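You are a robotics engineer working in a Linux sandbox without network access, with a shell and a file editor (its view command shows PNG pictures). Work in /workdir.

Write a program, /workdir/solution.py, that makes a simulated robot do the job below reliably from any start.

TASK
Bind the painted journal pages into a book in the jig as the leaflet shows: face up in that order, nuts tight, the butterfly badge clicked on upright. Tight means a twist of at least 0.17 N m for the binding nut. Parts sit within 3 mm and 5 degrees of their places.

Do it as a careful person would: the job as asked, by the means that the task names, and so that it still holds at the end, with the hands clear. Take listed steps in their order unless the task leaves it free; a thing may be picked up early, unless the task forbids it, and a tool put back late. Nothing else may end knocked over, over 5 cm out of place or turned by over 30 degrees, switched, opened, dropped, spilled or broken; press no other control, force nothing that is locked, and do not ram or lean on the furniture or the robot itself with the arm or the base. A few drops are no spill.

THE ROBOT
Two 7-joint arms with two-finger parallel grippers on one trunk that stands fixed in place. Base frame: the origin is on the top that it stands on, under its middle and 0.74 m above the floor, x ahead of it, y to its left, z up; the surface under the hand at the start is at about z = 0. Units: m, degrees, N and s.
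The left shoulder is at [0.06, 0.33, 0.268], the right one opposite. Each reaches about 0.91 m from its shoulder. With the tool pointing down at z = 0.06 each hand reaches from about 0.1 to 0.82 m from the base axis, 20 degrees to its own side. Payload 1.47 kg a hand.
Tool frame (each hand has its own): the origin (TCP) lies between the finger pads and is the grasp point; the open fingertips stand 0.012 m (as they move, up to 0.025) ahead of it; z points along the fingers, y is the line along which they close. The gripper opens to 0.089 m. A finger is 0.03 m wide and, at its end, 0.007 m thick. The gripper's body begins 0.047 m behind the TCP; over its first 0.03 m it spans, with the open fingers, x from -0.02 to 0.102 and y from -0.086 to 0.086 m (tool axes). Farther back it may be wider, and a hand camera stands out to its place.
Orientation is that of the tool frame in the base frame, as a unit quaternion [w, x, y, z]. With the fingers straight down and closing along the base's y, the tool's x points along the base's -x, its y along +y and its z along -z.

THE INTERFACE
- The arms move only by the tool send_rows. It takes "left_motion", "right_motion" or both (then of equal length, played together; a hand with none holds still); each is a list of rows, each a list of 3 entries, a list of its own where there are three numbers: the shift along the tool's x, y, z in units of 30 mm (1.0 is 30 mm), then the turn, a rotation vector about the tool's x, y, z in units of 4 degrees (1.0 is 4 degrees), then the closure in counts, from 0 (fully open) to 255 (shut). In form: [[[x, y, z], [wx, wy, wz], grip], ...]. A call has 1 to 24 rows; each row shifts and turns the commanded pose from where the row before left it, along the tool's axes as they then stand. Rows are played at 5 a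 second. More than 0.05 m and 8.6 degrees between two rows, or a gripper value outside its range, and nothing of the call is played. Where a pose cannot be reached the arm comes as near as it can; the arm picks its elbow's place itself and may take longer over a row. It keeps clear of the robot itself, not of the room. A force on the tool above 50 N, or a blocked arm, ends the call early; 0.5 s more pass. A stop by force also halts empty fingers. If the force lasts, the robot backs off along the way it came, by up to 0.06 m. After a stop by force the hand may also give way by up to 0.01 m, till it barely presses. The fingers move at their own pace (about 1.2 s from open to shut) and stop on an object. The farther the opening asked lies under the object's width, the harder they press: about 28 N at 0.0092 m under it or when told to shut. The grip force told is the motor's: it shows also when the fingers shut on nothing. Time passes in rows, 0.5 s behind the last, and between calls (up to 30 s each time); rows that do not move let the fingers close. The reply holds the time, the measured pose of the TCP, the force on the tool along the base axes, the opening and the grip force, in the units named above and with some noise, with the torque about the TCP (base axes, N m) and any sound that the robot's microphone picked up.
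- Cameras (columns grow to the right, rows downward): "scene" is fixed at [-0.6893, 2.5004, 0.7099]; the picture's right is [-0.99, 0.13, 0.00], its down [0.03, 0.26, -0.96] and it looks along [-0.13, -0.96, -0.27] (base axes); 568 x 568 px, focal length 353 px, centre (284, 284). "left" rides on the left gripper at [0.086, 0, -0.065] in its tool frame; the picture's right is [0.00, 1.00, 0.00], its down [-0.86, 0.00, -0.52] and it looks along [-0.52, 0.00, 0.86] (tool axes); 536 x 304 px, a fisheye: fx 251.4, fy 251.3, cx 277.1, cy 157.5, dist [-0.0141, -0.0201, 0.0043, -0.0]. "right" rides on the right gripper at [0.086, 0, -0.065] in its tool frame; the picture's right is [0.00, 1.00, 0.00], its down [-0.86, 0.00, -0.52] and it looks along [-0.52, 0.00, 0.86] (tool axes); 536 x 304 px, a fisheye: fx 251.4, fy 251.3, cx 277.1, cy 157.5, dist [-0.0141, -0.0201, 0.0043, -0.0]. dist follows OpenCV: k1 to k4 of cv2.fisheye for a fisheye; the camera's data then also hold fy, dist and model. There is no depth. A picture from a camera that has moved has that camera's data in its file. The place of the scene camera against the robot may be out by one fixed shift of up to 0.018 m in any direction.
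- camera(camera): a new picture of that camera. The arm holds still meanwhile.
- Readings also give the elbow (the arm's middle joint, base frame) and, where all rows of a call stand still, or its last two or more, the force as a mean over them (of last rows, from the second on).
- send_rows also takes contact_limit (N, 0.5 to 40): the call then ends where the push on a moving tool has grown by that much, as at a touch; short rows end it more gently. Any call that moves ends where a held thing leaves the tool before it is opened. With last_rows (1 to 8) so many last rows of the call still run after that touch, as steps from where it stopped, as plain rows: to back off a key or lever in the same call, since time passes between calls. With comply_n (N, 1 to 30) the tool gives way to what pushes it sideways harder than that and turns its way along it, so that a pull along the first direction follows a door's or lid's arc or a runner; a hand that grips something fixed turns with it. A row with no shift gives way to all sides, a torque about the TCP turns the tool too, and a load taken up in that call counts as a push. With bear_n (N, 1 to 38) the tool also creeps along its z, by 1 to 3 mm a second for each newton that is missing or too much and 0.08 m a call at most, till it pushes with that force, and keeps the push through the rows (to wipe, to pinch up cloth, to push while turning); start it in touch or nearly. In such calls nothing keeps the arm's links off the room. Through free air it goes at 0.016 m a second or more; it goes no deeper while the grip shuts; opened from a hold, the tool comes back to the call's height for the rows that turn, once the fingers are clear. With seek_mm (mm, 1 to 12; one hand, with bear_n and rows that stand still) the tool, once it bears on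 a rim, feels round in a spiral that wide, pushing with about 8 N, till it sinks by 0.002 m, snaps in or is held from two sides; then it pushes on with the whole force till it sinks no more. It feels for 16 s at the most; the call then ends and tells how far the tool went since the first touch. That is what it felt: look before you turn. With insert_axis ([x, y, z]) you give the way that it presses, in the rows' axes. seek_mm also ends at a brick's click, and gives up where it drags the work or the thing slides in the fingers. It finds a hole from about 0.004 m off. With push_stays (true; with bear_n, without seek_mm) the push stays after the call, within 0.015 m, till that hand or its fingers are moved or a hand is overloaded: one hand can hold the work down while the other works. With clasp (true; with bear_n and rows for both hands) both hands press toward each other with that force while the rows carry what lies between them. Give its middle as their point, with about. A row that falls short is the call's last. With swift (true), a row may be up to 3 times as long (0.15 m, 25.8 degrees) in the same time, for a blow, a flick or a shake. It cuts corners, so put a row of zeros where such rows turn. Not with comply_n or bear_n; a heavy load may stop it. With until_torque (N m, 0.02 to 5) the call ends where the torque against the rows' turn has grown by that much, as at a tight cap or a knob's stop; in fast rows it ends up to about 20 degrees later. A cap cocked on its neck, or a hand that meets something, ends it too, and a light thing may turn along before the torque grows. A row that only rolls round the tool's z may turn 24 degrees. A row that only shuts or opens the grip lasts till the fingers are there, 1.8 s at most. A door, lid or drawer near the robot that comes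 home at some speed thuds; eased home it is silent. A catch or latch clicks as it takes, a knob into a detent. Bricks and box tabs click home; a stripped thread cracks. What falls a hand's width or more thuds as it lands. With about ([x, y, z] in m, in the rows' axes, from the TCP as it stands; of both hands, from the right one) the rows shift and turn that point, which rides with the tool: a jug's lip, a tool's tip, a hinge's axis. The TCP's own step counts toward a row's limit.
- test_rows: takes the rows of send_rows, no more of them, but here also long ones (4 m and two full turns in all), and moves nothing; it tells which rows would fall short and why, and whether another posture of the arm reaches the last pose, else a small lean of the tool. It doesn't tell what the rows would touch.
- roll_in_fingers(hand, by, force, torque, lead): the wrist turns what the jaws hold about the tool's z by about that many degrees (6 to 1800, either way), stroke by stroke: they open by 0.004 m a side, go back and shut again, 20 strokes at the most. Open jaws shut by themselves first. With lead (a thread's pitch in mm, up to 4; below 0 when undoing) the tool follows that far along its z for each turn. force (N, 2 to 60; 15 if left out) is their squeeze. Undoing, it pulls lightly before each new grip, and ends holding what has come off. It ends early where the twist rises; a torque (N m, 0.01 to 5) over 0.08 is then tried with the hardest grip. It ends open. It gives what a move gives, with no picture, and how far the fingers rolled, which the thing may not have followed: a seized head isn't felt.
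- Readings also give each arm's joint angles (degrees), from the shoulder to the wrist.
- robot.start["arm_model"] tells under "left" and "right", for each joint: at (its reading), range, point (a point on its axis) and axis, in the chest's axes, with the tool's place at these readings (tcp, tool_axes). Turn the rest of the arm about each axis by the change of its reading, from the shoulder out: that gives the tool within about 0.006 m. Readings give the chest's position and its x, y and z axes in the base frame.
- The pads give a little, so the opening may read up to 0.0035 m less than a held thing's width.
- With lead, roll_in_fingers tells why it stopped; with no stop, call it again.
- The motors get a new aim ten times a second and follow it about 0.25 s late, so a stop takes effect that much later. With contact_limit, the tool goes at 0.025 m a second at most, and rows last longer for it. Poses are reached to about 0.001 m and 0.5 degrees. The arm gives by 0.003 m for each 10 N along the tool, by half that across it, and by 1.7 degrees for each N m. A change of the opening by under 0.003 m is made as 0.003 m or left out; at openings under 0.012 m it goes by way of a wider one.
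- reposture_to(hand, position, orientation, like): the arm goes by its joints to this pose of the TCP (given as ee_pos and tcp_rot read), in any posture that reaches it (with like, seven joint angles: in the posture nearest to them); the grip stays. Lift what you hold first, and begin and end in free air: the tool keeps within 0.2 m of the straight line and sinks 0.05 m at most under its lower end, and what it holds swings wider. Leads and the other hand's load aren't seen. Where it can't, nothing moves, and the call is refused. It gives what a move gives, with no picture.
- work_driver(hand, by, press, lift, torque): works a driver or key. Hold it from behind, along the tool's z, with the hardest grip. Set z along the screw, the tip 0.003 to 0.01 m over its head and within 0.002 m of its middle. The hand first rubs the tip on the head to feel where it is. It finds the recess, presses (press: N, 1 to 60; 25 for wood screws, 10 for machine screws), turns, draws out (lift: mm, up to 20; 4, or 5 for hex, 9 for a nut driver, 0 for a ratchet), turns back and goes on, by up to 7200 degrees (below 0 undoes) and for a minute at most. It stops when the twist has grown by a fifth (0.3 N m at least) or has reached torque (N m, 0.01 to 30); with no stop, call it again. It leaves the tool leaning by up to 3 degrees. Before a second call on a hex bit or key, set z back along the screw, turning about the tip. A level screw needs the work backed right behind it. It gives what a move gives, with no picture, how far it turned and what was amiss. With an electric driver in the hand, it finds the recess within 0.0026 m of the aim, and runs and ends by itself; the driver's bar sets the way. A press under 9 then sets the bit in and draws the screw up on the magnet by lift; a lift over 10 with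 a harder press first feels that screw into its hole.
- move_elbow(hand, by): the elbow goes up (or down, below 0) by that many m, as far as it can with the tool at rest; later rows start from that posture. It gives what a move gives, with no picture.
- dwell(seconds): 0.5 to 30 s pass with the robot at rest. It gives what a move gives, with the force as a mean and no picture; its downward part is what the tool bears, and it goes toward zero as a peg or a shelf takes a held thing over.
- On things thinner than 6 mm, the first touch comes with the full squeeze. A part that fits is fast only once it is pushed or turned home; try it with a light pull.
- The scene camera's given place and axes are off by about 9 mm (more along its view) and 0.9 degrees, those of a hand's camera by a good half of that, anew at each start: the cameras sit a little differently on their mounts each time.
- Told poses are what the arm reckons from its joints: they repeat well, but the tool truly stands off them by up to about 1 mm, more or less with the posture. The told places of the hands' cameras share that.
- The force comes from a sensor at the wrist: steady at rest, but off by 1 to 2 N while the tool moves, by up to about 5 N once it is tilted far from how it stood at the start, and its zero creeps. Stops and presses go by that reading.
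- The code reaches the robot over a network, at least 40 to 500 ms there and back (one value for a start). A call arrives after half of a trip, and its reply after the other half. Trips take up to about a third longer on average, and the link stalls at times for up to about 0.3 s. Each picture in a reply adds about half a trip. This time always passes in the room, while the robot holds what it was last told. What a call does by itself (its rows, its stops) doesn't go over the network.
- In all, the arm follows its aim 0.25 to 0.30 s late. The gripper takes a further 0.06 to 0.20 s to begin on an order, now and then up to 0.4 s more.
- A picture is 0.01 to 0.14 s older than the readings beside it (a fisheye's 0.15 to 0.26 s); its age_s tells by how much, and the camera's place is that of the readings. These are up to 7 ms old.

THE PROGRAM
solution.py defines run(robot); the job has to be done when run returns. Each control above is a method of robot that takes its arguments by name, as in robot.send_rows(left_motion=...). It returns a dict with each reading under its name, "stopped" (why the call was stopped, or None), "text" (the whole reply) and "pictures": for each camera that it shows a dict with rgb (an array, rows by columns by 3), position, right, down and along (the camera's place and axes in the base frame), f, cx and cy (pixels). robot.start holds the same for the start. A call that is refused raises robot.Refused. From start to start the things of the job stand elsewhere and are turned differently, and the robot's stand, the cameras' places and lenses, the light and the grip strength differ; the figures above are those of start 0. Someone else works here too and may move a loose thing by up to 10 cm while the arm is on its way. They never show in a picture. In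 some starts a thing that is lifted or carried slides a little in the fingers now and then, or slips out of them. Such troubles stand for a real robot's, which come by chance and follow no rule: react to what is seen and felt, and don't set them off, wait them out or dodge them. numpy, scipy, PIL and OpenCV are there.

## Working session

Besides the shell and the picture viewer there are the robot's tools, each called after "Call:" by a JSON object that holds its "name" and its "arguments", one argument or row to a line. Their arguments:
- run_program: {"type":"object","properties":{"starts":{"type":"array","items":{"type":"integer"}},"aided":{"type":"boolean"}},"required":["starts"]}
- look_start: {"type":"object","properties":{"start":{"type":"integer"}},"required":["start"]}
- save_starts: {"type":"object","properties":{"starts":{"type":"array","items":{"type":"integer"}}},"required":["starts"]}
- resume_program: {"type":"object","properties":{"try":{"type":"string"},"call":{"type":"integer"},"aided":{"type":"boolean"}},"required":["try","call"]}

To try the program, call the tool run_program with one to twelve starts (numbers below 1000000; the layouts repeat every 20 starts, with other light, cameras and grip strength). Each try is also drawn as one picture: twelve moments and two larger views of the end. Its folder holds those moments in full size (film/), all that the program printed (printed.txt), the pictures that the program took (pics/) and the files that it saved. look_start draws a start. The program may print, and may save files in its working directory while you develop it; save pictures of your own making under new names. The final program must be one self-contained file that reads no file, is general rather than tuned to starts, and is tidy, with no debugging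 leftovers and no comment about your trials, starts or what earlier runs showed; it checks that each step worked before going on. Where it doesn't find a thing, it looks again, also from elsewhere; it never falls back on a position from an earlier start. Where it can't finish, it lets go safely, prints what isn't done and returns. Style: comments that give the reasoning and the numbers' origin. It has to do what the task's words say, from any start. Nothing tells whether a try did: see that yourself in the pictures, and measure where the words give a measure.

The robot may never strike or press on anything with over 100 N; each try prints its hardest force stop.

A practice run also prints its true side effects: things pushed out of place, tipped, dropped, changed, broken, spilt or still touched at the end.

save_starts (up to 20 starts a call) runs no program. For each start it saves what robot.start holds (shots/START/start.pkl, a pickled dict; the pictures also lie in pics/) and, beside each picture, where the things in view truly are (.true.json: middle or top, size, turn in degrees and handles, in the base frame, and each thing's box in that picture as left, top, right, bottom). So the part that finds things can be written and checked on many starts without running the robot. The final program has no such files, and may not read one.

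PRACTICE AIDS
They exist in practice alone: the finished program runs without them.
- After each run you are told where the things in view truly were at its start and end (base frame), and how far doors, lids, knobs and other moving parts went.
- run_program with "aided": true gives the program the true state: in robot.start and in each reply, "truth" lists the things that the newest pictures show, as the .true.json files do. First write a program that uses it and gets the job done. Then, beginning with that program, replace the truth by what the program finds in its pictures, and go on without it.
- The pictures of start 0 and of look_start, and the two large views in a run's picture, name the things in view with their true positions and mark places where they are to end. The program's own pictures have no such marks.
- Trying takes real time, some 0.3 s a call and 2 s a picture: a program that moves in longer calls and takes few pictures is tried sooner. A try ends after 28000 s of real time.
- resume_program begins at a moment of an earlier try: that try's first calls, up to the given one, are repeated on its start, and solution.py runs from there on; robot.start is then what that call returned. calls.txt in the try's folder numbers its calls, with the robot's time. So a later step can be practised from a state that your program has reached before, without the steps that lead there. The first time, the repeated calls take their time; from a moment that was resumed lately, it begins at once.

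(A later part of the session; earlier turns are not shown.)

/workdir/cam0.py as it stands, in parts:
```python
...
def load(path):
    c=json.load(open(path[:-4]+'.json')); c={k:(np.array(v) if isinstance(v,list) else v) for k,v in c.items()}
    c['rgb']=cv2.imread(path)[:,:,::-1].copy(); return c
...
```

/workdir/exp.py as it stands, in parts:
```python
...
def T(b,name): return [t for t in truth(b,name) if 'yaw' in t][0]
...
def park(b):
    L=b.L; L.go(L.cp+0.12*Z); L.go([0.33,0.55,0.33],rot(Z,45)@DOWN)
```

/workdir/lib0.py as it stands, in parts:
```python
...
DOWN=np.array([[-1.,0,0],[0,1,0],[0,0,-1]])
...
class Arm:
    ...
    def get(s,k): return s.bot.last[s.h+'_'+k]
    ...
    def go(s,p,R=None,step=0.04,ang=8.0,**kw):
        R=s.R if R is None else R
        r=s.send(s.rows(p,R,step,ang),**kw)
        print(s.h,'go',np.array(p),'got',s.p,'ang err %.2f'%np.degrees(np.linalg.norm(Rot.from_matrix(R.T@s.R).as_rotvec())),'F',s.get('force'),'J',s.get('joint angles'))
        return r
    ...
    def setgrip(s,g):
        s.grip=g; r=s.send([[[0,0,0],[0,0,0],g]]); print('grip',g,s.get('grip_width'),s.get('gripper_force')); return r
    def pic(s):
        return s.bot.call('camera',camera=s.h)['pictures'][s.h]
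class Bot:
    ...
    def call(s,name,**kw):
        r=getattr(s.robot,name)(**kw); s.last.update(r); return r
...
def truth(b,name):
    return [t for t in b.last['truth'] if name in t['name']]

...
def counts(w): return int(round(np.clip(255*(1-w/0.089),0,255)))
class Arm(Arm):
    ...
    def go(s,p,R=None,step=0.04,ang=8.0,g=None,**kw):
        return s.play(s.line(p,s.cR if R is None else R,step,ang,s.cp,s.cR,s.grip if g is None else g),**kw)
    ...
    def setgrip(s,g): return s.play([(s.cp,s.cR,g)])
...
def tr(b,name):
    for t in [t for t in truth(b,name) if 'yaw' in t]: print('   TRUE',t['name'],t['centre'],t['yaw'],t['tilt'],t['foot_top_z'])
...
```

View /workdir/view/a.png

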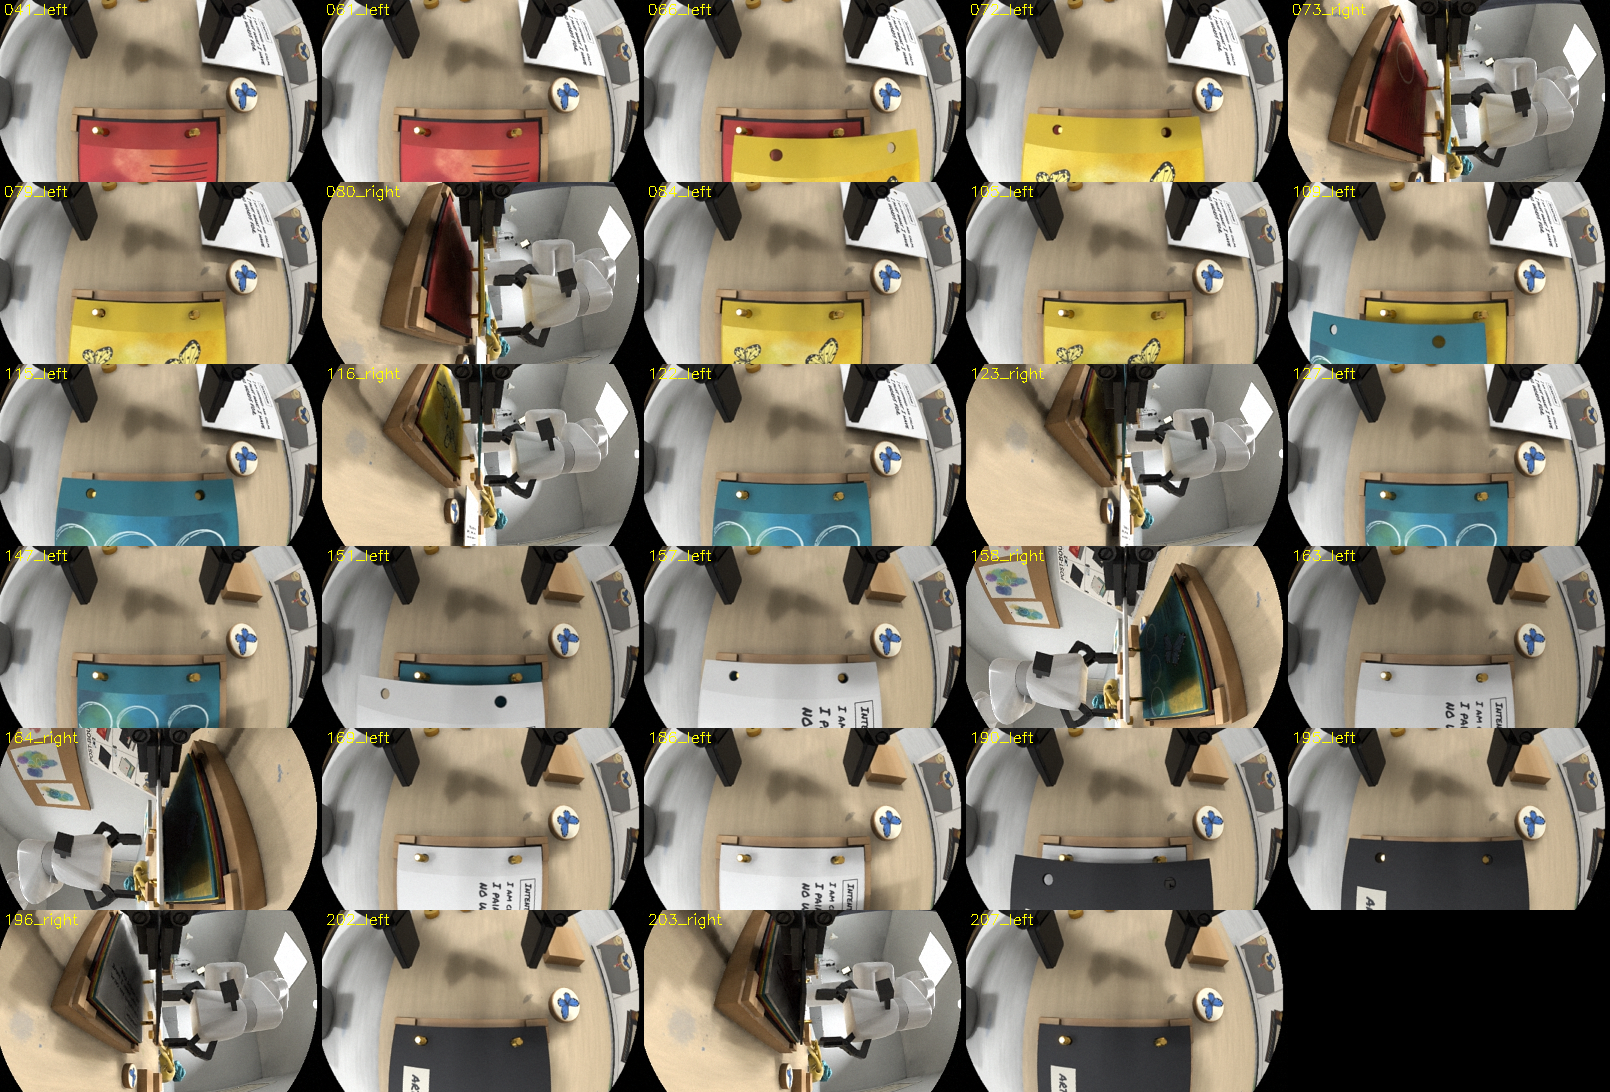

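```bash
cd /workdir; ls; cat solution.py; cat lib0.py; cat exp.py
```

```text
__pycache__
cam0.py
exp.py
k2.py
kin0.py
last.sh
lib0.py
m1.py
mos.py
pics
pl.sh
runs
shots
show.py
solution.py
start0
tab.py
view
import sys; sys.path.insert(0,'/workdir')
from exp import *
import exp, lib0
def run(robot):
    b=Bot(robot); L=b.L; A=b.Rt
    st=pickle.load(open('/workdir/shots/0/start.pkl','rb'))
    K=Kin(st,'right'); KL=Kin(st,'left'); J=[0.286,-0.07]
    for name,C,head,yaw,off,th0,al,th1,g,like,up,d in [('yellow',[0.409,0.265],87,0,-0.01,51,18,28,0.028,[85,45,-35,105,100,40,-10],-1,0.013),
        ('teal',[0.253,0.265],92,0,0.049,47,16,24,0.028,[70,30,-15,125,130,40,-40],-1,0.014),
        ('white',[0.409,0.11],85,0,0.035,47,17,26,0.028,[70,30,-35,120,100,60,140],1,0.014),
        ('front',[0.409,-0.405],93,0,0.02,35,16,22,0.025,[0,25,-30,120,50,90,-80],-1,0.016)]:
        UP[0]=up
        if name=='yellow': A.go(A.cp+0.1*Z)
        park(b) if name!='front' else L.go(L.cp+0.05*Z)
        p=np.array([0.36,-0.1,0.2]); R=side(50,0,up,90)
        A.rp(p,R,like=K.ik(p,R,[50,20,-35,130,70,70,120 if up>0 else -60]).tolist())
        pick(b,K,name,C,head,yaw,off,th0,al,th1,g,like,d); print(A.get('joint angles'))
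        A.go([0.37,A.cp[1],0.13],side(10,yaw,up,90)); print(A.get('joint angles')); A.go([0.36,-0.2,0.13]); print(A.get('joint angles'))
        inspect(b,KL,J); L.pic()
        place(b,J,name,yaw,0)
        release(b,name)
    A.rp([0.29,-0.24,0.15],DOWN,like=[-10,-20,40,150,20,60,150])
import numpy as np, cv2, pickle, os, json
from scipy.spatial.transform import Rotation as Rot
np.set_printoptions(precision=4, suppress=True, linewidth=160)
def q2R(q): return Rot.from_quat([q[1],q[2],q[3],q[0]]).as_matrix()
def R2q(R):
    x,y,z,w=Rot.from_matrix(R).as_quat(); return [float(w),float(x),float(y),float(z)]
def rot(axis,deg):
    a=np.array(axis,float); return Rot.from_rotvec(a/np.linalg.norm(a)*np.radians(deg)).as_matrix()
DOWN=np.array([[-1.,0,0],[0,1,0],[0,0,-1]])
X,Y,Z=np.eye(3)
class Arm:
    def __init__(s,bot,hand):
        s.bot=bot; s.h=hand; s.grip=0
    @property
    def p(s): return np.array(s.bot.last[s.h+'_ee_pos'])
    @property
    def R(s): return q2R(s.bot.last[s.h+'_tcp_rot'])
    def get(s,k): return s.bot.last[s.h+'_'+k]
    def rows(s,p,R,step=0.04,ang=8.0,p0=None,R0=None):
        p0=s.p if p0 is None else p0; R0=s.R if R0 is None else R0
        p=np.array(p,float)
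        rv=Rot.from_matrix(R0.T@R).as_rotvec()
        n=max(1,int(np.ceil(max(np.linalg.norm(p-p0)/step,np.degrees(np.linalg.norm(rv))/ang))))
        out=[];Rc=R0
        for i in range(n):
            out.append([(Rc.T@(p-p0)/n/0.03).tolist(),(np.degrees(rv)/n/4).tolist(),s.grip])
            Rc=Rc@Rot.from_rotvec(rv/n).as_matrix()
        return out
    def send(s,rows,**kw):
        for i in range(0,len(rows),24):
            r=s.bot.call('send_rows',**{s.h+'_motion':rows[i:i+24]},**kw)
            if r['stopped']: print('STOPPED',r['stopped']); break
        return r
    def go(s,p,R=None,step=0.04,ang=8.0,**kw):
        R=s.R if R is None else R
        r=s.send(s.rows(p,R,step,ang),**kw)
        print(s.h,'go',np.array(p),'got',s.p,'ang err %.2f'%np.degrees(np.linalg.norm(Rot.from_matrix(R.T@s.R).as_rotvec())),'F',s.get('force'),'J',s.get('joint angles'))
        return r
    def rp(s,p,R,**kw):
        r=s.bot.call('reposture_to',hand=s.h,position=[float(v) for v in p],orientation=R2q(R),**kw)
        print(s.h,'rp',np.array(p),'got',s.p,'J',s.get('joint angles'))
        return r
    def setgrip(s,g):
        s.grip=g; r=s.send([[[0,0,0],[0,0,0],g]]); print('grip',g,s.get('grip_width'),s.get('gripper_force')); return r
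    def pic(s):
        return s.bot.call('camera',camera=s.h)['pictures'][s.h]
class Bot:
    def __init__(s,robot):
        s.robot=robot; s.last=dict(robot.start); s.L=Arm(s,'left'); s.Rt=Arm(s,'right')
    def call(s,name,**kw):
        r=getattr(s.robot,name)(**kw); s.last.update(r); return r
def lookR(campos,target,up=Z):
    """tool pose so that the camera at campos looks at target, picture upright-down (as when the hand hangs)"""
    a=np.array(target,float)-campos; a/=np.linalg.norm(a)
    d=up-a*(a@up); d/=np.linalg.norm(d)
    r=np.cross(d,a)
    C=np.array([[0,1,0],[-0.857,0,-0.515],[-0.515,0,0.857]]).T
    R=np.array([r,d,a]).T@C.T
    R=Rot.from_matrix(R).as_matrix()
    return np.array(campos)-R@np.array([0.086,0,-0.065]),R
from kin0 import Kin, side
def path_rows(arm,poses,p0=None,R0=None):
    """poses: list of (p,R,grip), one row each"""
    p0=arm.p if p0 is None else p0; R0=arm.R if R0 is None else R0
    out=[]
    for p,R,g in poses:
        out.append([(R0.T@(p-p0)/0.03).tolist(),(np.degrees(Rot.from_matrix(R0.T@R).as_rotvec())/4).tolist(),g]); p0,R0=p,R
    arm.grip=poses[-1][2]
    return out
def truth(b,name):
    return [t for t in b.last['truth'] if name in t['name']]

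np.set_printoptions(precision=4, suppress=True, linewidth=160)
def counts(w): return int(round(np.clip(255*(1-w/0.089),0,255)))
class Arm(Arm):
    def __init__(s,bot,hand):
        s.bot=bot; s.h=hand; s.grip=0; s.sync()
    def sync(s): s.cp=s.p; s.cR=s.R
    def line(s,p,R,step,ang,p0,R0,g):
        p=np.array(p,float); rv=Rot.from_matrix(R0.T@R).as_rotvec()
        n=max(1,int(np.ceil(max(np.linalg.norm(p-p0)/step,np.degrees(np.linalg.norm(rv))/ang))))
        return [(p0+(p-p0)*i/n,R0@Rot.from_rotvec(rv*i/n).as_matrix(),g) for i in range(1,n+1)]
    def play(s,poses,**kw):
        for i in range(0,len(poses),24):
            part=poses[i:i+24]
            r=s.bot.call('send_rows',**{s.h+'_motion':path_rows(s,part,s.cp,s.cR)},**kw)
            s.cp,s.cR=part[-1][:2]
            extra=[l for l in r['text'].split('\n') if not l.startswith(('left_','right_','time','chest','left joints','right joints'))]
            if extra: print('   >>',extra)
            if r['stopped'] or np.linalg.norm(s.p-s.cp)>0.004 or 'bear_n' in kw:
                print('   resync',s.p-s.cp); s.sync()
            if r['stopped']: break
        VERB and print(s.h,'at',s.p,'err',(s.p-poses[-1][0])*1000,'%.2f'%np.degrees(np.linalg.norm(Rot.from_matrix(poses[-1][1].T@s.R).as_rotvec())),'F',s.get('force'),'T',s.get('torque'),'w',s.get('grip_width'),s.get('gripper_force'),'J',np.round(s.get('joint angles')).astype(int))
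        return r
    def go(s,p,R=None,step=0.04,ang=8.0,g=None,**kw):
        return s.play(s.line(p,s.cR if R is None else R,step,ang,s.cp,s.cR,s.grip if g is None else g),**kw)
    def rp(s,p,R,**kw):
        r=super().rp(p,R,**kw); s.cp=np.array(p,float); s.cR=R; return r
    def setgrip(s,g): return s.play([(s.cp,s.cR,g)])
UP=[1]
def pinch(E,head,theta,yaw,g,d,c):
    R0=side(theta,0,1,head)
    return E-(-g/2+c)*R0[:,1]-(0.0245-d)*R0[:,2], side(theta,yaw,UP[0],head), counts(g)
def tr(b,name):
    for t in [t for t in truth(b,name) if 'yaw' in t]: print('   TRUE',t['name'],t['centre'],t['yaw'],t['tilt'],t['foot_top_z'])
VERB=False
from lib0 import *
def T(b,name): return [t for t in truth(b,name) if 'yaw' in t][0]
def pick(b,K,name,C,head,yaw,off,th0,al1,th1,g,like,d=0.016):
    A=b.Rt
    C=np.array(C+[0.029]); u=rot(Z,head)@X; v=rot(Z,head-90)@X
    h=0.0655 if name=='front' else 0.0625
    E=C-h*u+off*v; piv=E+(h+0.029)*u; r=h+0.029
    p,R,gc=pinch(E-0.002*Z,head,th0,yaw,g,d,0.0)
    top=p-0.04*R[:,2]+0.08*Z
    q=K.ik(top,R,like); A.rp(top,R,like=q.tolist())
    A.go(p-0.04*R[:,2],R,g=gc)
    A.go(p,R,step=0.005,contact_limit=4); tr(b,name)
    P=[]
    for s in np.linspace(0,1,4)[1:]:
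        al=np.radians(al1*s); Es=piv-r*(u*np.cos(al)-Z*np.sin(al))+0.003*s*u
        P.append(pinch(Es,head,th0-(th0-th1)*s,yaw,g,d,0))
    A.play(P); tr(b,name)
    A.setgrip(255); tr(b,name)
    A.go(A.cp+0.05*Z,step=0.02); tr(b,name)
def inspect(b,KL,J,z=0.065):
    L=b.L
    R=rot(X,-12)@rot(Z,90)@DOWN
    cam=np.array([J[0],J[1]+0.0515,z+0.093]); p=cam-R@[0.086,0,-0.065]
    q=KL.ik(p+0.1*Z,R,[40,0,0,140,0,45,-50]); L.rp(p+0.1*Z,R,like=q.tolist()); L.go(p,R); L.setgrip(0)
def place(b,J,name,yaw,zs,th=10):
    A=b.Rt; L=b.L
    R=side(th,yaw,UP[0],90); h=0.0655 if name=='front' else 0.0625
    A.go([0.36,A.cp[1],0.125],R)
    A.go([0.36,J[1]-0.1,0.125],R)
    A.go([J[0]+0.02,J[1]-0.09,0.10],R); L.pic()
    goal=np.array([J[0],J[1]+0.0515*(1-np.cos(np.radians(th))),0.0665+0.0515*np.sin(np.radians(th))])
    for i in range(3):
        t=T(b,name); tr(b,name); c=np.array(t['centre']); Q=rot(Z,-90-t['yaw'])
        A.go(goal+Q@(A.cp-c),Q@A.cR,step=0.01)
    A.setgrip(255); L.pic(); A.pic(); tr(b,name)
    for i in range(4):
        A.go(A.cp-0.005*Z,step=0.002,contact_limit=2); tr(b,name)
    L.pic(); A.pic()
def release(b,name):
    A=b.Rt;L=b.L
    A.setgrip(counts(0.012)); tr(b,name)
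    Ep=A.cp+0.012*A.cR[:,2]-0.006*UP[0]*A.cR[:,1]
    Q=rot(X,-14); A.go(Ep+Q@(A.cp-Ep)-0.008*Z,Q@A.cR,step=0.004,ang=4,contact_limit=3); tr(b,name)
    A.go(A.cp-0.025*Y,step=0.005,contact_limit=4); tr(b,name); L.pic(); tr(b,'back')
    A.go(A.cp+0.08*Z-0.02*Y); A.sync()
def park(b):
    L=b.L; L.go(L.cp+0.12*Z); L.go([0.33,0.55,0.33],rot(Z,45)@DOWN)
```

```bash
cd /workdir; cat kin0.py cam0.py show.py last.sh pl.sh tab.py; ls runs; tail -5 runs/011_start0/calls.txt
```

```text
import numpy as np, pickle
from scipy.spatial.transform import Rotation as Rot
np.set_printoptions(precision=3, suppress=True, linewidth=160)
def rot(axis,deg):
    a=np.array(axis,float); return Rot.from_rotvec(a/np.linalg.norm(a)*np.radians(deg)).as_matrix()
X,Y,Z=np.eye(3)
def rodr(a,t):
    K=np.array([[0,-a[2],a[1]],[a[2],0,-a[0]],[-a[1],a[0],0]]); return np.eye(3)+np.sin(t)*K+(1-np.cos(t))*K@K
class Kin:
    def __init__(s,start,hand):
        m=start['arm_model'][hand]; c=np.array([0,0,start['chest position'][2]])
        s.at=np.array(m['at']); s.rng=np.array(m['range']); s.pt=np.array(m['point'])+c
        s.ax=np.array(m['axis']); s.ax/=np.linalg.norm(s.ax,axis=1)[:,None]
        s.tcp=np.array(m['tcp'])+c; s.R0=Rot.from_matrix(np.array(m['tool_axes']).T).as_matrix()
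    def fk(s,q):
        R=np.eye(3); t=np.zeros(3); P=[];A=[]
        for i in range(7):
            P.append(R@s.pt[i]+t); A.append(R@s.ax[i])
            r=rodr(s.ax[i],np.radians(q[i]-s.at[i])); t=t+R@(s.pt[i]-r@s.pt[i]); R=R@r
        return R@s.tcp+t,R@s.R0,np.array(P),np.array(A)
    def ik(s,p,R,q,it=60):
        q=np.array(q,float)
        for _ in range(it):
            t,Q,P,A=s.fk(q)
            e=np.r_[p-t,0.2*Rot.from_matrix(R@Q.T).as_rotvec()]
            if np.linalg.norm(e)<1e-4: return q
            J=np.vstack([np.cross(A,t-P).T,0.2*A.T])
            d=np.degrees(J.T@np.linalg.solve(J@J.T+1e-4*np.eye(6),e))
            d*=min(1,25/np.abs(d).max())
            q=np.clip(q+d,s.rng[:,0],s.rng[:,1])
        return None
    def margin(s,q): return np.minimum(q-s.rng[:,0],s.rng[:,1]-q).min()
def side(theta,yaw=0,up=1,head=90):
    """tool pointing along heading (deg, 90=+y), dipped by theta, y up (up=1) or down; yaw turns it in the page plane"""
    z=X; y=up*Z; R=np.array([np.cross(y,z),y,z]).T
    return rot(Z,head)@rot(Y,theta)@rot(Z,yaw)@R
if __name__=='__main__':
    st=pickle.load(open('shots/0/start.pkl','rb'))
    K=Kin(st,'right'); rng=np.random.default_rng(0)
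    print(K.fk([-58.2,-44.6,67.8,163.9,55.1,52.4,140.7])[0], K.fk([0]*7)[2:], K.fk([0]*7)[:2])
    def best(p,R,n=40):
        S=[]
        for i in range(n):
            q=K.ik(np.array(p),R,rng.uniform(K.rng[:,0],K.rng[:,1])*0.8)
            if q is not None:
                t,Q,P,A=K.fk(q)
                if P[3][2]>0.2: S.append((K.margin(q),q,P))
        S.sort(key=lambda a:-a[0])
        for m,q,P in S[:3]: print('    m=%.0f'%m,q.round(0),'elbow',P[3],'wrist',P[5])
    for J in ([.236,-.02],[.236,-.12],[.286,.08]):
        for up in (1,-1):
            for yaw in (0,30):
                print('place',J,up,yaw); best([J[0],J[1]-0.07,0.07],side(12,yaw,up))
import numpy as np, cv2, json
def load(path):
    c=json.load(open(path[:-4]+'.json')); c={k:(np.array(v) if isinstance(v,list) else v) for k,v in c.items()}
    c['rgb']=cv2.imread(path)[:,:,::-1].copy(); return c
def axes(c): return np.array([c['right'],c['down'],c['along']])
def project(c,P):
    q=(np.asarray(P)-c['position'])@axes(c).T
    r=np.hypot(q[...,0],q[...,1])+1e-12; t=np.arctan2(r,q[...,2]); k=c['dist']
    td=t*(1+k[0]*t**2+k[1]*t**4+k[2]*t**6+k[3]*t**8)
    return np.stack([c['cx']+c['f']*td*q[...,0]/r,c['cy']+c['fy']*td*q[...,1]/r],-1)
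def plane(c,o,u,v,nu,nv,res):
    a,b=np.meshgrid((np.arange(nu)-nu/2)*res,(np.arange(nv)-nv/2)*res)
    P=np.array(o)+a[...,None]*np.array(u)+b[...,None]*np.array(v)
    m=project(c,P).astype(np.float32)
    return cv2.remap(c['rgb'],m[...,0],m[...,1],cv2.INTER_CUBIC)
def grid(im,res,step=0.01):
    im=im.copy(); n=step/res; h,w=im.shape[:2]
    o=im.copy()
    for i in range(-50,50):
        col=(255,0,0) if i%5==0 else (0,255,255)
        cv2.line(o,(int(w/2+i*n),0),(int(w/2+i*n),h),col,1); cv2.line(o,(0,int(h/2+i*n)),(w,int(h/2+i*n)),col,1)
    return cv2.addWeighted(im,0.7,o,0.3,0)
import sys,cv2,numpy as np,glob
# usage: show.py out scale cols flip files...
out,sc,cols,flip=sys.argv[1],float(sys.argv[2]),int(sys.argv[3]),int(sys.argv[4])
ims=[]
for f in sys.argv[5:]:
    im=cv2.imread(f)
    if flip: im=im[::-1,::-1]
    im=cv2.resize(im,None,fx=sc,fy=sc,interpolation=cv2.INTER_CUBIC)
    cv2.putText(im,f.split('/')[-1][:-4],(3,14),0,0.5,(0,255,255),1)
    ims.append(im)
h=max(i.shape[0] for i in ims); w=max(i.shape[1] for i in ims)
ims=[cv2.copyMakeBorder(i,0,h-i.shape[0],0,w-i.shape[1],0) for i in ims]
while len(ims)%cols: ims.append(np.zeros_like(ims[0]))
cv2.imwrite(f'view/{out}.png',np.vstack([np.hstack(ims[i:i+cols]) for i in range(0,len(ims),cols)]))
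# usage: last.sh scale cols  -> mosaic of the newest run's pictures
D=$(ls -d runs/* | tail -1); echo $D
F=($(ls $D/pics/*.png | grep -v /000_)); python3 show.py a ${1:-1} ${2:-3} 1 ${F[@]}
cat $(ls -d runs/* | tail -1)/printed.txt | cut -c1-${1:-200}
import json,pickle
for s in range(20):
    T={}
    for c in ['scene','left','right']:
        for t in json.load(open(f'shots/{s}/pics/000_{c}.true.json'))['things']:
            T[(t['name'],tuple(t['centre']))]=t
    d=pickle.load(open(f'shots/{s}/start.pkl','rb'))
    print('START',s,d['left_ee_pos'],d['right_ee_pos'],d['chest position'], d['pictures']['scene']['position'], d['pictures']['left']['f'],d['pictures']['left']['rgb'].shape, d['arm_model']['left']['point'][0])
    for k,t in sorted(T.items()):
        print('   %-22s'%t['name'],t['centre'],t['size'],t['yaw'],t['tilt'],t['foot_top_z'], {a:b for a,b in t.items() if a not in('name','centre','size','yaw','tilt','foot_top_z','box')})
002_start1
003_start0
004_start0
005_start0
006_start0
007_start0
008_start0
009_start0
010_start0
011_start0
175 206.6 s send_rows
176 208.3 s send_rows
177 208.3 s camera
178 209.6 s send_rows
179 214.8 s reposture_to
```

```bash
cd /workdir; python3 tab.py | awk '/START 0 /,/START 1 /' | cut -c1-260; tail -30 runs/011_start0/printed.txt | cut -c1-200; ls runs/011_start0 runs/011_start0/film
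```

```text
START 0 [0.3181, 0.0411, 0.3719] [0.4938, -0.4294, 0.3187] [-0.0002, 0.0003, 0.2679] [-0.6893  2.5004  0.7099] 251.4 (304, 536, 3) [0.06, 0.33, 0.0]
   back cover             [0.286, -0.07, 0.044] [0.131, 0.131, 0.031] -90.0 0 [0.029, 0.06] {}
   binding board          [0.331, -0.07, 0.018] [0.83, 0.31, 0.035] -90.0 0 [0.0, 0.035] {}
   binding leaflet        [0.598, -0.07, 0.133] [0.42, 0.193, 0.265] -90.0 0 [0.0, 0.265] {}
   binding nut            [0.219, 0.174, 0.015] [0.024, 0.024, 0.011] -76.0 0 [0.009, 0.02] {}
   binding nut            [0.273, 0.188, 0.015] [0.024, 0.024, 0.011] -111.0 0 [0.009, 0.02] {}
   butterfly badge        [0.395, 0.022, 0.015] [0.042, 0.042, 0.011] -145.0 0 [0.009, 0.02] {}
   front cover            [0.409, -0.405, 0.033] [0.131, 0.131, 0.007] -87.0 0 [0.029, 0.036] {}
   red painted page       [0.253, -0.405, 0.03] [0.125, 0.125, 0.002] -86.0 0 [0.029, 0.032] {}
   small blue canvas      [0.591, -0.58, 0.009] [0.15, 0.15, 0.017] -86.0 0 [0.0, 0.017] {}
   spine strip            [0.266, -0.24, 0.022] [0.02, 0.125, 0.005] -90.0 0 [0.019, 0.024] {}
   teal painted page      [0.253, 0.265, 0.03] [0.125, 0.125, 0.002] -88.0 0 [0.029, 0.032] {}
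   white intention page   [0.409, 0.11, 0.03] [0.125, 0.125, 0.002] -95.0 0 [0.029, 0.032] {}
   yellow butterfly page  [0.409, 0.265, 0.03] [0.125, 0.125, 0.002] -93.0 0 [0.029, 0.032] {}
START 1 [0.3644, 0.1432, 0.3321] [0.3654, -0.1404, 0.3235] [0.0, -0.0001, 0.2681] [-1.0069  2.7203  1.5347] 251.4 (304, 536, 3) [0.06, 0.33, 0.0]
   TRUE white intention page [0.285, -0.069, 0.075] -90.0 10 [0.062, 0.088]
   TRUE white intention page [0.287, -0.069, 0.075] -90.0 10 [0.063, 0.088]
   TRUE white intention page [0.286, -0.07, 0.076] -90.0 10 [0.063, 0.089]
   TRUE white intention page [0.285, -0.07, 0.071] -90.0 10 [0.058, 0.084]
   TRUE white intention page [0.286, -0.069, 0.066] -90.0 10 [0.054, 0.079]
   TRUE white intention page [0.286, -0.07, 0.061] -90.0 10 [0.049, 0.074]
   TRUE white intention page [0.286, -0.069, 0.057] -90.0 10 [0.045, 0.07]
   TRUE white intention page [0.286, -0.069, 0.052] -90.0 11 [0.039, 0.065]
   TRUE white intention page [0.286, -0.069, 0.047] -90.0 6 [0.039, 0.055]
   TRUE white intention page [0.286, -0.069, 0.041] -90.0 0 [0.039, 0.042]
   TRUE back cover [0.286, -0.07, 0.044] -90.0 0 [0.029, 0.06]
right rp [ 0.36 -0.1   0.2 ] got [ 0.3607 -0.0994  0.1997] J [52.8, -28.5, -30.0, 155.0, 37.3, 38.7, -3.5]
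right rp [ 0.4341 -0.5019  0.1451] got [ 0.4342 -0.5018  0.1449] J [-15.3, 30.7, -34.6, 104.0, 44.1, 102.9, -68.2]
[-20.1, 37.2, -28.7, 104.3, 49.2, 108.8, -71.6]
[-25.7, 38.4, -30.1, 110.3, 47.5, 117.6, -78.5]
[-2.2, 12.6, -17.6, 149.2, 69.7, 90.0, -73.4]
left rp [0.286  0.0521 0.1765] got [0.2856 0.0518 0.1769] J [43.5, -24.4, 3.7, 152.0, 13.9, 44.3, -52.3]
   TRUE front cover [0.285, -0.084, 0.088] -90.0 10 [0.073, 0.104]
   TRUE front cover [0.286, -0.069, 0.075] -90.0 10 [0.06, 0.091]
   TRUE front cover [0.286, -0.069, 0.076] -90.0 10 [0.061, 0.092]
   TRUE front cover [0.286, -0.069, 0.076] -90.0 10 [0.061, 0.092]
   TRUE front cover [0.286, -0.069, 0.071] -90.0 10 [0.056, 0.086]
   TRUE front cover [0.286, -0.069, 0.066] -90.0 10 [0.051, 0.082]
   TRUE front cover [0.286, -0.069, 0.061] -90.0 10 [0.046, 0.077]
   TRUE front cover [0.286, -0.069, 0.056] -90.0 10 [0.041, 0.071]
   TRUE front cover [0.286, -0.069, 0.054] -90.0 8 [0.041, 0.066]
   TRUE front cover [0.286, -0.069, 0.051] -90.0 5 [0.041, 0.06]
   TRUE front cover [0.286, -0.07, 0.045] -90.0 0 [0.042, 0.049]
   TRUE back cover [0.286, -0.07, 0.044] -90.0 0 [0.029, 0.06]
right rp [ 0.29 -0.24  0.15] got [ 0.2902 -0.2397  0.1502] J [-24.9, -56.9, 45.2, 162.6, 39.2, 69.9, 168.3]
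runs/011_start0:
calls.txt
film
film.png
pics
printed.txt
solution.py

runs/011_start0/film:
00_33s.png
01_45s.png
02_63s.png
03_74s.png
04_87s.png
05_99s.png
06_117s.png
07_134s.png
08_151s.png
09_169s.png
10_200s.png
11_215s.png
```

View /workdir/runs/011_start0/film.png

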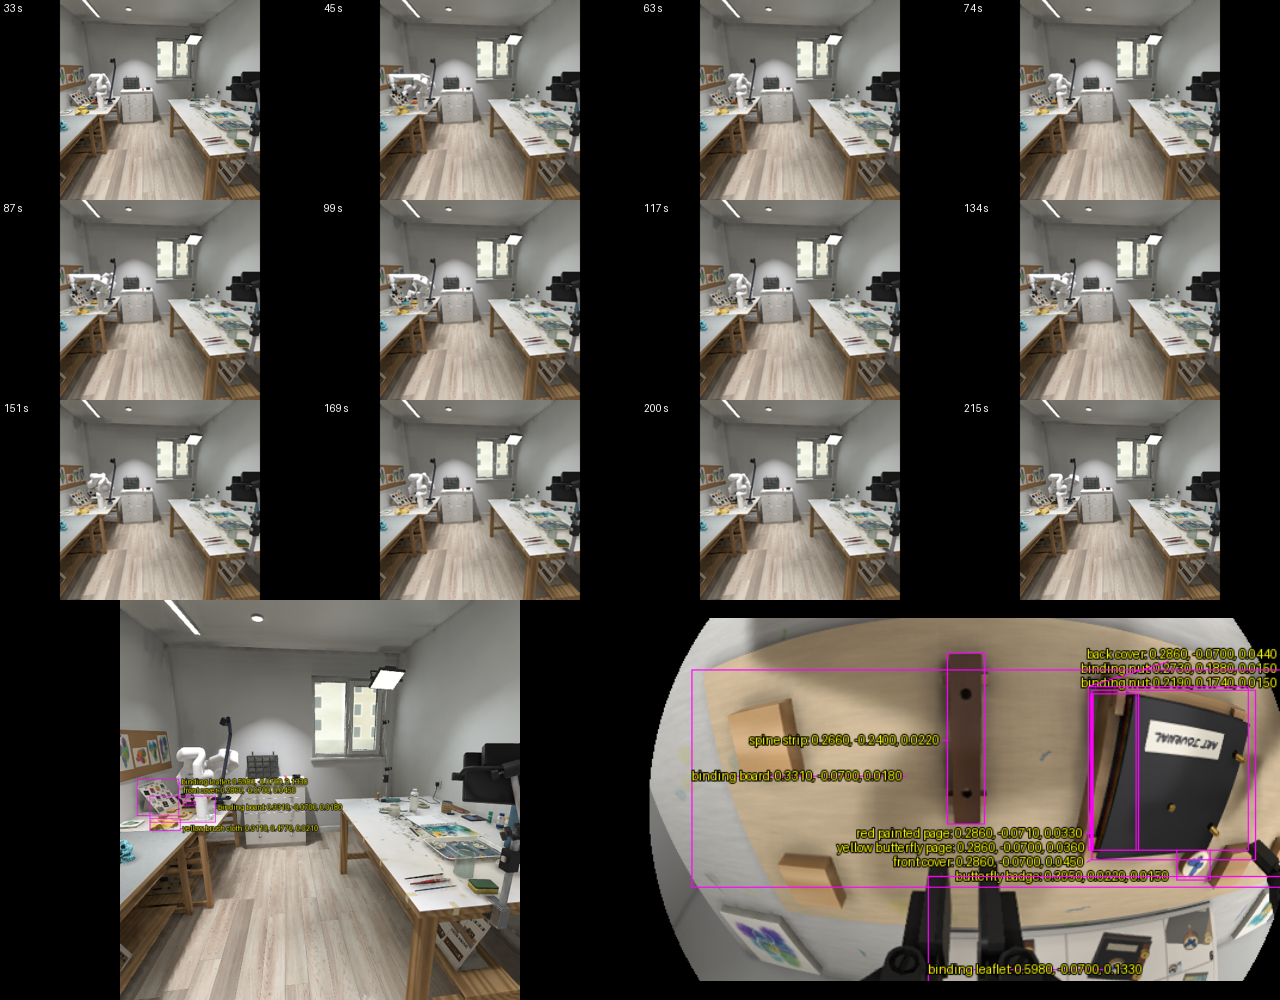

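```bash
cd /workdir; cat > solution.py <<'EOF'
import sys; sys.path.insert(0,'/workdir')
from exp import *
import exp, lib0
def txt(r): print('   TXT',[l for l in r['text'].split('\n') if not l.startswith(('left_','right_','time','chest','left joints','right joints'))], 'stopped',r['stopped'], r.get('time'))
def run(robot):
    print(sorted(robot.start.keys()))
    b=Bot(robot); L=b.L; A=b.Rt
    st=pickle.load(open('/workdir/shots/0/start.pkl','rb'))
    K=Kin(st,'right'); KL=Kin(st,'left'); J=np.array([0.286,-0.07])
    L.pic(); A.pic()
    A.go([0.266,-0.24,0.10],DOWN,g=counts(0.04)); A.pic()
    A.go([0.266,-0.24,0.0195+0.0245],DOWN,step=0.01,contact_limit=4)
    A.setgrip(255); tr(b,'strip'); print(A.get('grip_width'))
    A.go([0.266,-0.24,0.11]); tr(b,'strip'); A.pic()
    park(b)
    A.go([0.286,-0.0185,0.11]); tr(b,'strip');  A.pic()
    t=T(b,'strip'); c=np.array(t['centre'])
    A.go(A.cp+[0.286,-0.0185,0.066]-c,step=0.01); tr(b,'strip'); A.pic()
    for i in range(4):
        A.go(A.cp-0.005*Z,step=0.002,contact_limit=3); tr(b,'strip'); print(A.p,A.get('force'))
    A.pic()
    A.setgrip(counts(0.04)); tr(b,'strip')
    A.go(A.cp+0.06*Z); A.pic()
    A.go([0.273,0.188,0.13]); A.pic(); tr(b,'nut')
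    A.go([0.273,0.188,0.08],g=counts(0.045)); A.pic(); 
    A.go([0.273,0.188,0.0115+0.024],step=0.01,contact_limit=4); A.pic()
    A.setgrip(255); tr(b,'nut'); print(A.get('grip_width'))
    A.go([0.273,0.188,0.11]); A.pic(); tr(b,'nut')
    A.go([0.322,-0.0185,0.11]); A.pic(); tr(b,'nut')
    N=[t for t in truth(b,'nut') if t['centre'][2]>0.05][0]
    A.go(A.cp+[0.322,-0.0185,0.069]-np.array(N['centre']),step=0.01); A.pic(); tr(b,'nut')
    r=A.go(A.cp-0.010*Z,step=0.001,contact_limit=3); tr(b,'nut'); print(A.p,A.get('force'),A.get('joint angles')); A.pic()
    for i in range(3):
        r=b.call('roll_in_fingers',hand='right',by=360,force=15,torque=0.25,lead=1.0); txt(r); tr(b,'nut'); print(A.p,A.get('force'),A.get('torque'),A.get('joint angles'),A.get('grip_width'))
    A.pic()
EOF
```

```text
(no output)
```

Call:
{"name": "resume_program", "arguments": {
  "try": "011_start0",
  "call": 179,
  "aided": true
}}

```text
start 0: the program crashed; ended at 239 s after 28 calls; force stops 0; side effects: none; picture: runs/012_start0/film.png
truly, at the start (base frame, m): red painted page middle [0.253, -0.405, 0.03], turned -86.0 degrees; yellow butterfly page middle [0.409, 0.265, 0.03], turned -93.0 degrees; teal painted page middle [0.253, 0.265, 0.03], turned -88.0 degrees; white intention page middle [0.409, 0.11, 0.03], turned -95.0 degrees; front cover middle [0.409, -0.405, 0.033], turned -87.0 degrees; spine strip middle [0.266, -0.24, 0.022], turned -90.0 degrees; binding nut middle [0.219, 0.174, 0.015], turned -76.0 degrees; binding nut middle [0.273, 0.188, 0.015], turned -111.0 degrees; butterfly badge middle [0.395, 0.022, 0.015], turned -145.0 degrees; small blue canvas middle [0.591, -0.58, 0.009], turned -86.0 degrees; back cover middle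 [0.286, -0.07, 0.044], turned -90.0 degrees; binding board middle [0.331, -0.07, 0.018], turned -90.0 degrees; binding leaflet middle [0.598, -0.07, 0.133], turned -90.0 degrees
truly, at the end (base frame, m): red painted page middle [0.286, -0.07, 0.033], turned -90.0 degrees; yellow butterfly page middle [0.286, -0.07, 0.036], turned -90.0 degrees; teal painted page middle [0.287, -0.07, 0.038], turned -90.0 degrees; white intention page middle [0.288, -0.06, 0.053], turned -90.0 degrees; front cover middle [0.286, -0.088, 0.052], turned -90.0 degrees; spine strip middle [0.266, -0.24, 0.022], turned -90.0 degrees; binding nut middle [0.219, 0.174, 0.015], turned -76.0 degrees; binding nut middle [0.273, 0.188, 0.015], turned -111.0 degrees; butterfly badge middle [0.395, 0.022, 0.015], turned -145.0 degrees; back cover middle [0.286, -0.07, 0.044], turned -90.0 degrees; binding board middle [0.331, -0.07, 0.018], turned -90.0 degrees; yellow brush cloth middle [0.311, 0.477, 0.021], its own corners [[0.232, 0.393, 0.004], [0.315, 0.458, 0.001], [0.359, 0.563, 0.001], [0.201, 0.465, 0.001]], 23% lying open; binding leaflet middle [0.598, -0.07, 0.133], turned -90.0 degrees; small green canvas middle [0.591, 0.42, 0.009], turned -176.0 degrees
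's body; short by 0.009 m and 0.0 degrees)"]
   resync [-0.02   -0.2215 -0.044 ]
   TRUE spine strip [0.266, -0.24, 0.022] -90.0 0 [0.019, 0.024]
   TRUE spine strip [0.266, -0.24, 0.022] -90.0 0 [0.019, 0.024]
[ 0.2785 -0.106   0.1056] [0.0, 0.0, -0.1]
   TRUE spine strip [0.266, -0.24, 0.022] -90.0 0 [0.019, 0.024]
[ 0.2787 -0.1056  0.1001] [0.4, 0.0, 0.0]
   TRUE spine strip [0.266, -0.24, 0.022] -90.0 0 [0.019, 0.024]
[ 0.2788 -0.105   0.0953] [0.4, 0.3, -0.1]
   TRUE spine strip [0.266, -0.24, 0.022] -90.0 0 [0.019, 0.024]
[ 0.2782 -0.1054  0.0904] [0.4, 0.1, -0.1]
   TRUE spine strip [0.266, -0.24, 0.022] -90.0 0 [0.019, 0.024]
   >> ["right hand out of reach, approached as far as the arm can: row 1 (row 1: the arm would meet the robot's body; short by 0.037 m and 0.0 degrees)"]
   resync [ 0.006  -0.2935  0.0197]
   TRUE binding nut [0.219, 0.174, 0.015] -76.0 0 [0.009, 0.02]
   TRUE binding nut [0.273, 0.188, 0.015] -111.0 0 [0.009, 0.02]
   >> ["right hand out of reach, approached as far as the arm can: row 1 (row 1: the arm would meet the robot's body; short by 0.038 m and 0.0 degrees)"]
   resync [ 0.006  -0.2935  0.0697]
   >> ["right hand out of reach, approached as far as the arm can: row 1 (row 1: the arm would meet the robot's body; short by 0.01 m and 0.0 degrees)"]
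   resync [ 0.0045 -0.2201  0.0857]
Traceback (most recent call last):
  File "solution.py", line 26, in run
    A.go([0.273,0.188,0.0115+0.024],step=0.01,contact_limit=4); A.pic()
    ~~~~^^^^^^^^^^^^^^^^^^^^^^^^^^^^^^^^^^^^^^^^^^^^^^^^^^^^^^
  File "/workdir/lib0.py", line 96, in go
    return s.play(s.line(p,s.cR if R is None else R,step,ang,s.cp,s.cR,s.grip if g is None else g),**kw)
           ~~~~~~^^^^^^^^^^^^^^^^^^^^^^^^^^^^^^^^^^^^^^^^^^^^^^^^^^^^^^^^^^^^^^^^^^^^^^^^^^^^^^^^^^^^^^^
  File "/workdir/lib0.py", line 86, in play
    r=s.bot.call('send_rows',**{s.h+'_motion':path_rows(s,part,s.cp,s.cR)},**kw)
  File "/workdir/lib0.py", line 51, in call
    r=getattr(s.robot,name)(**kw); s.last.update(r); return r
Refused: row 1 steps farther than a row can; nothing moved
```

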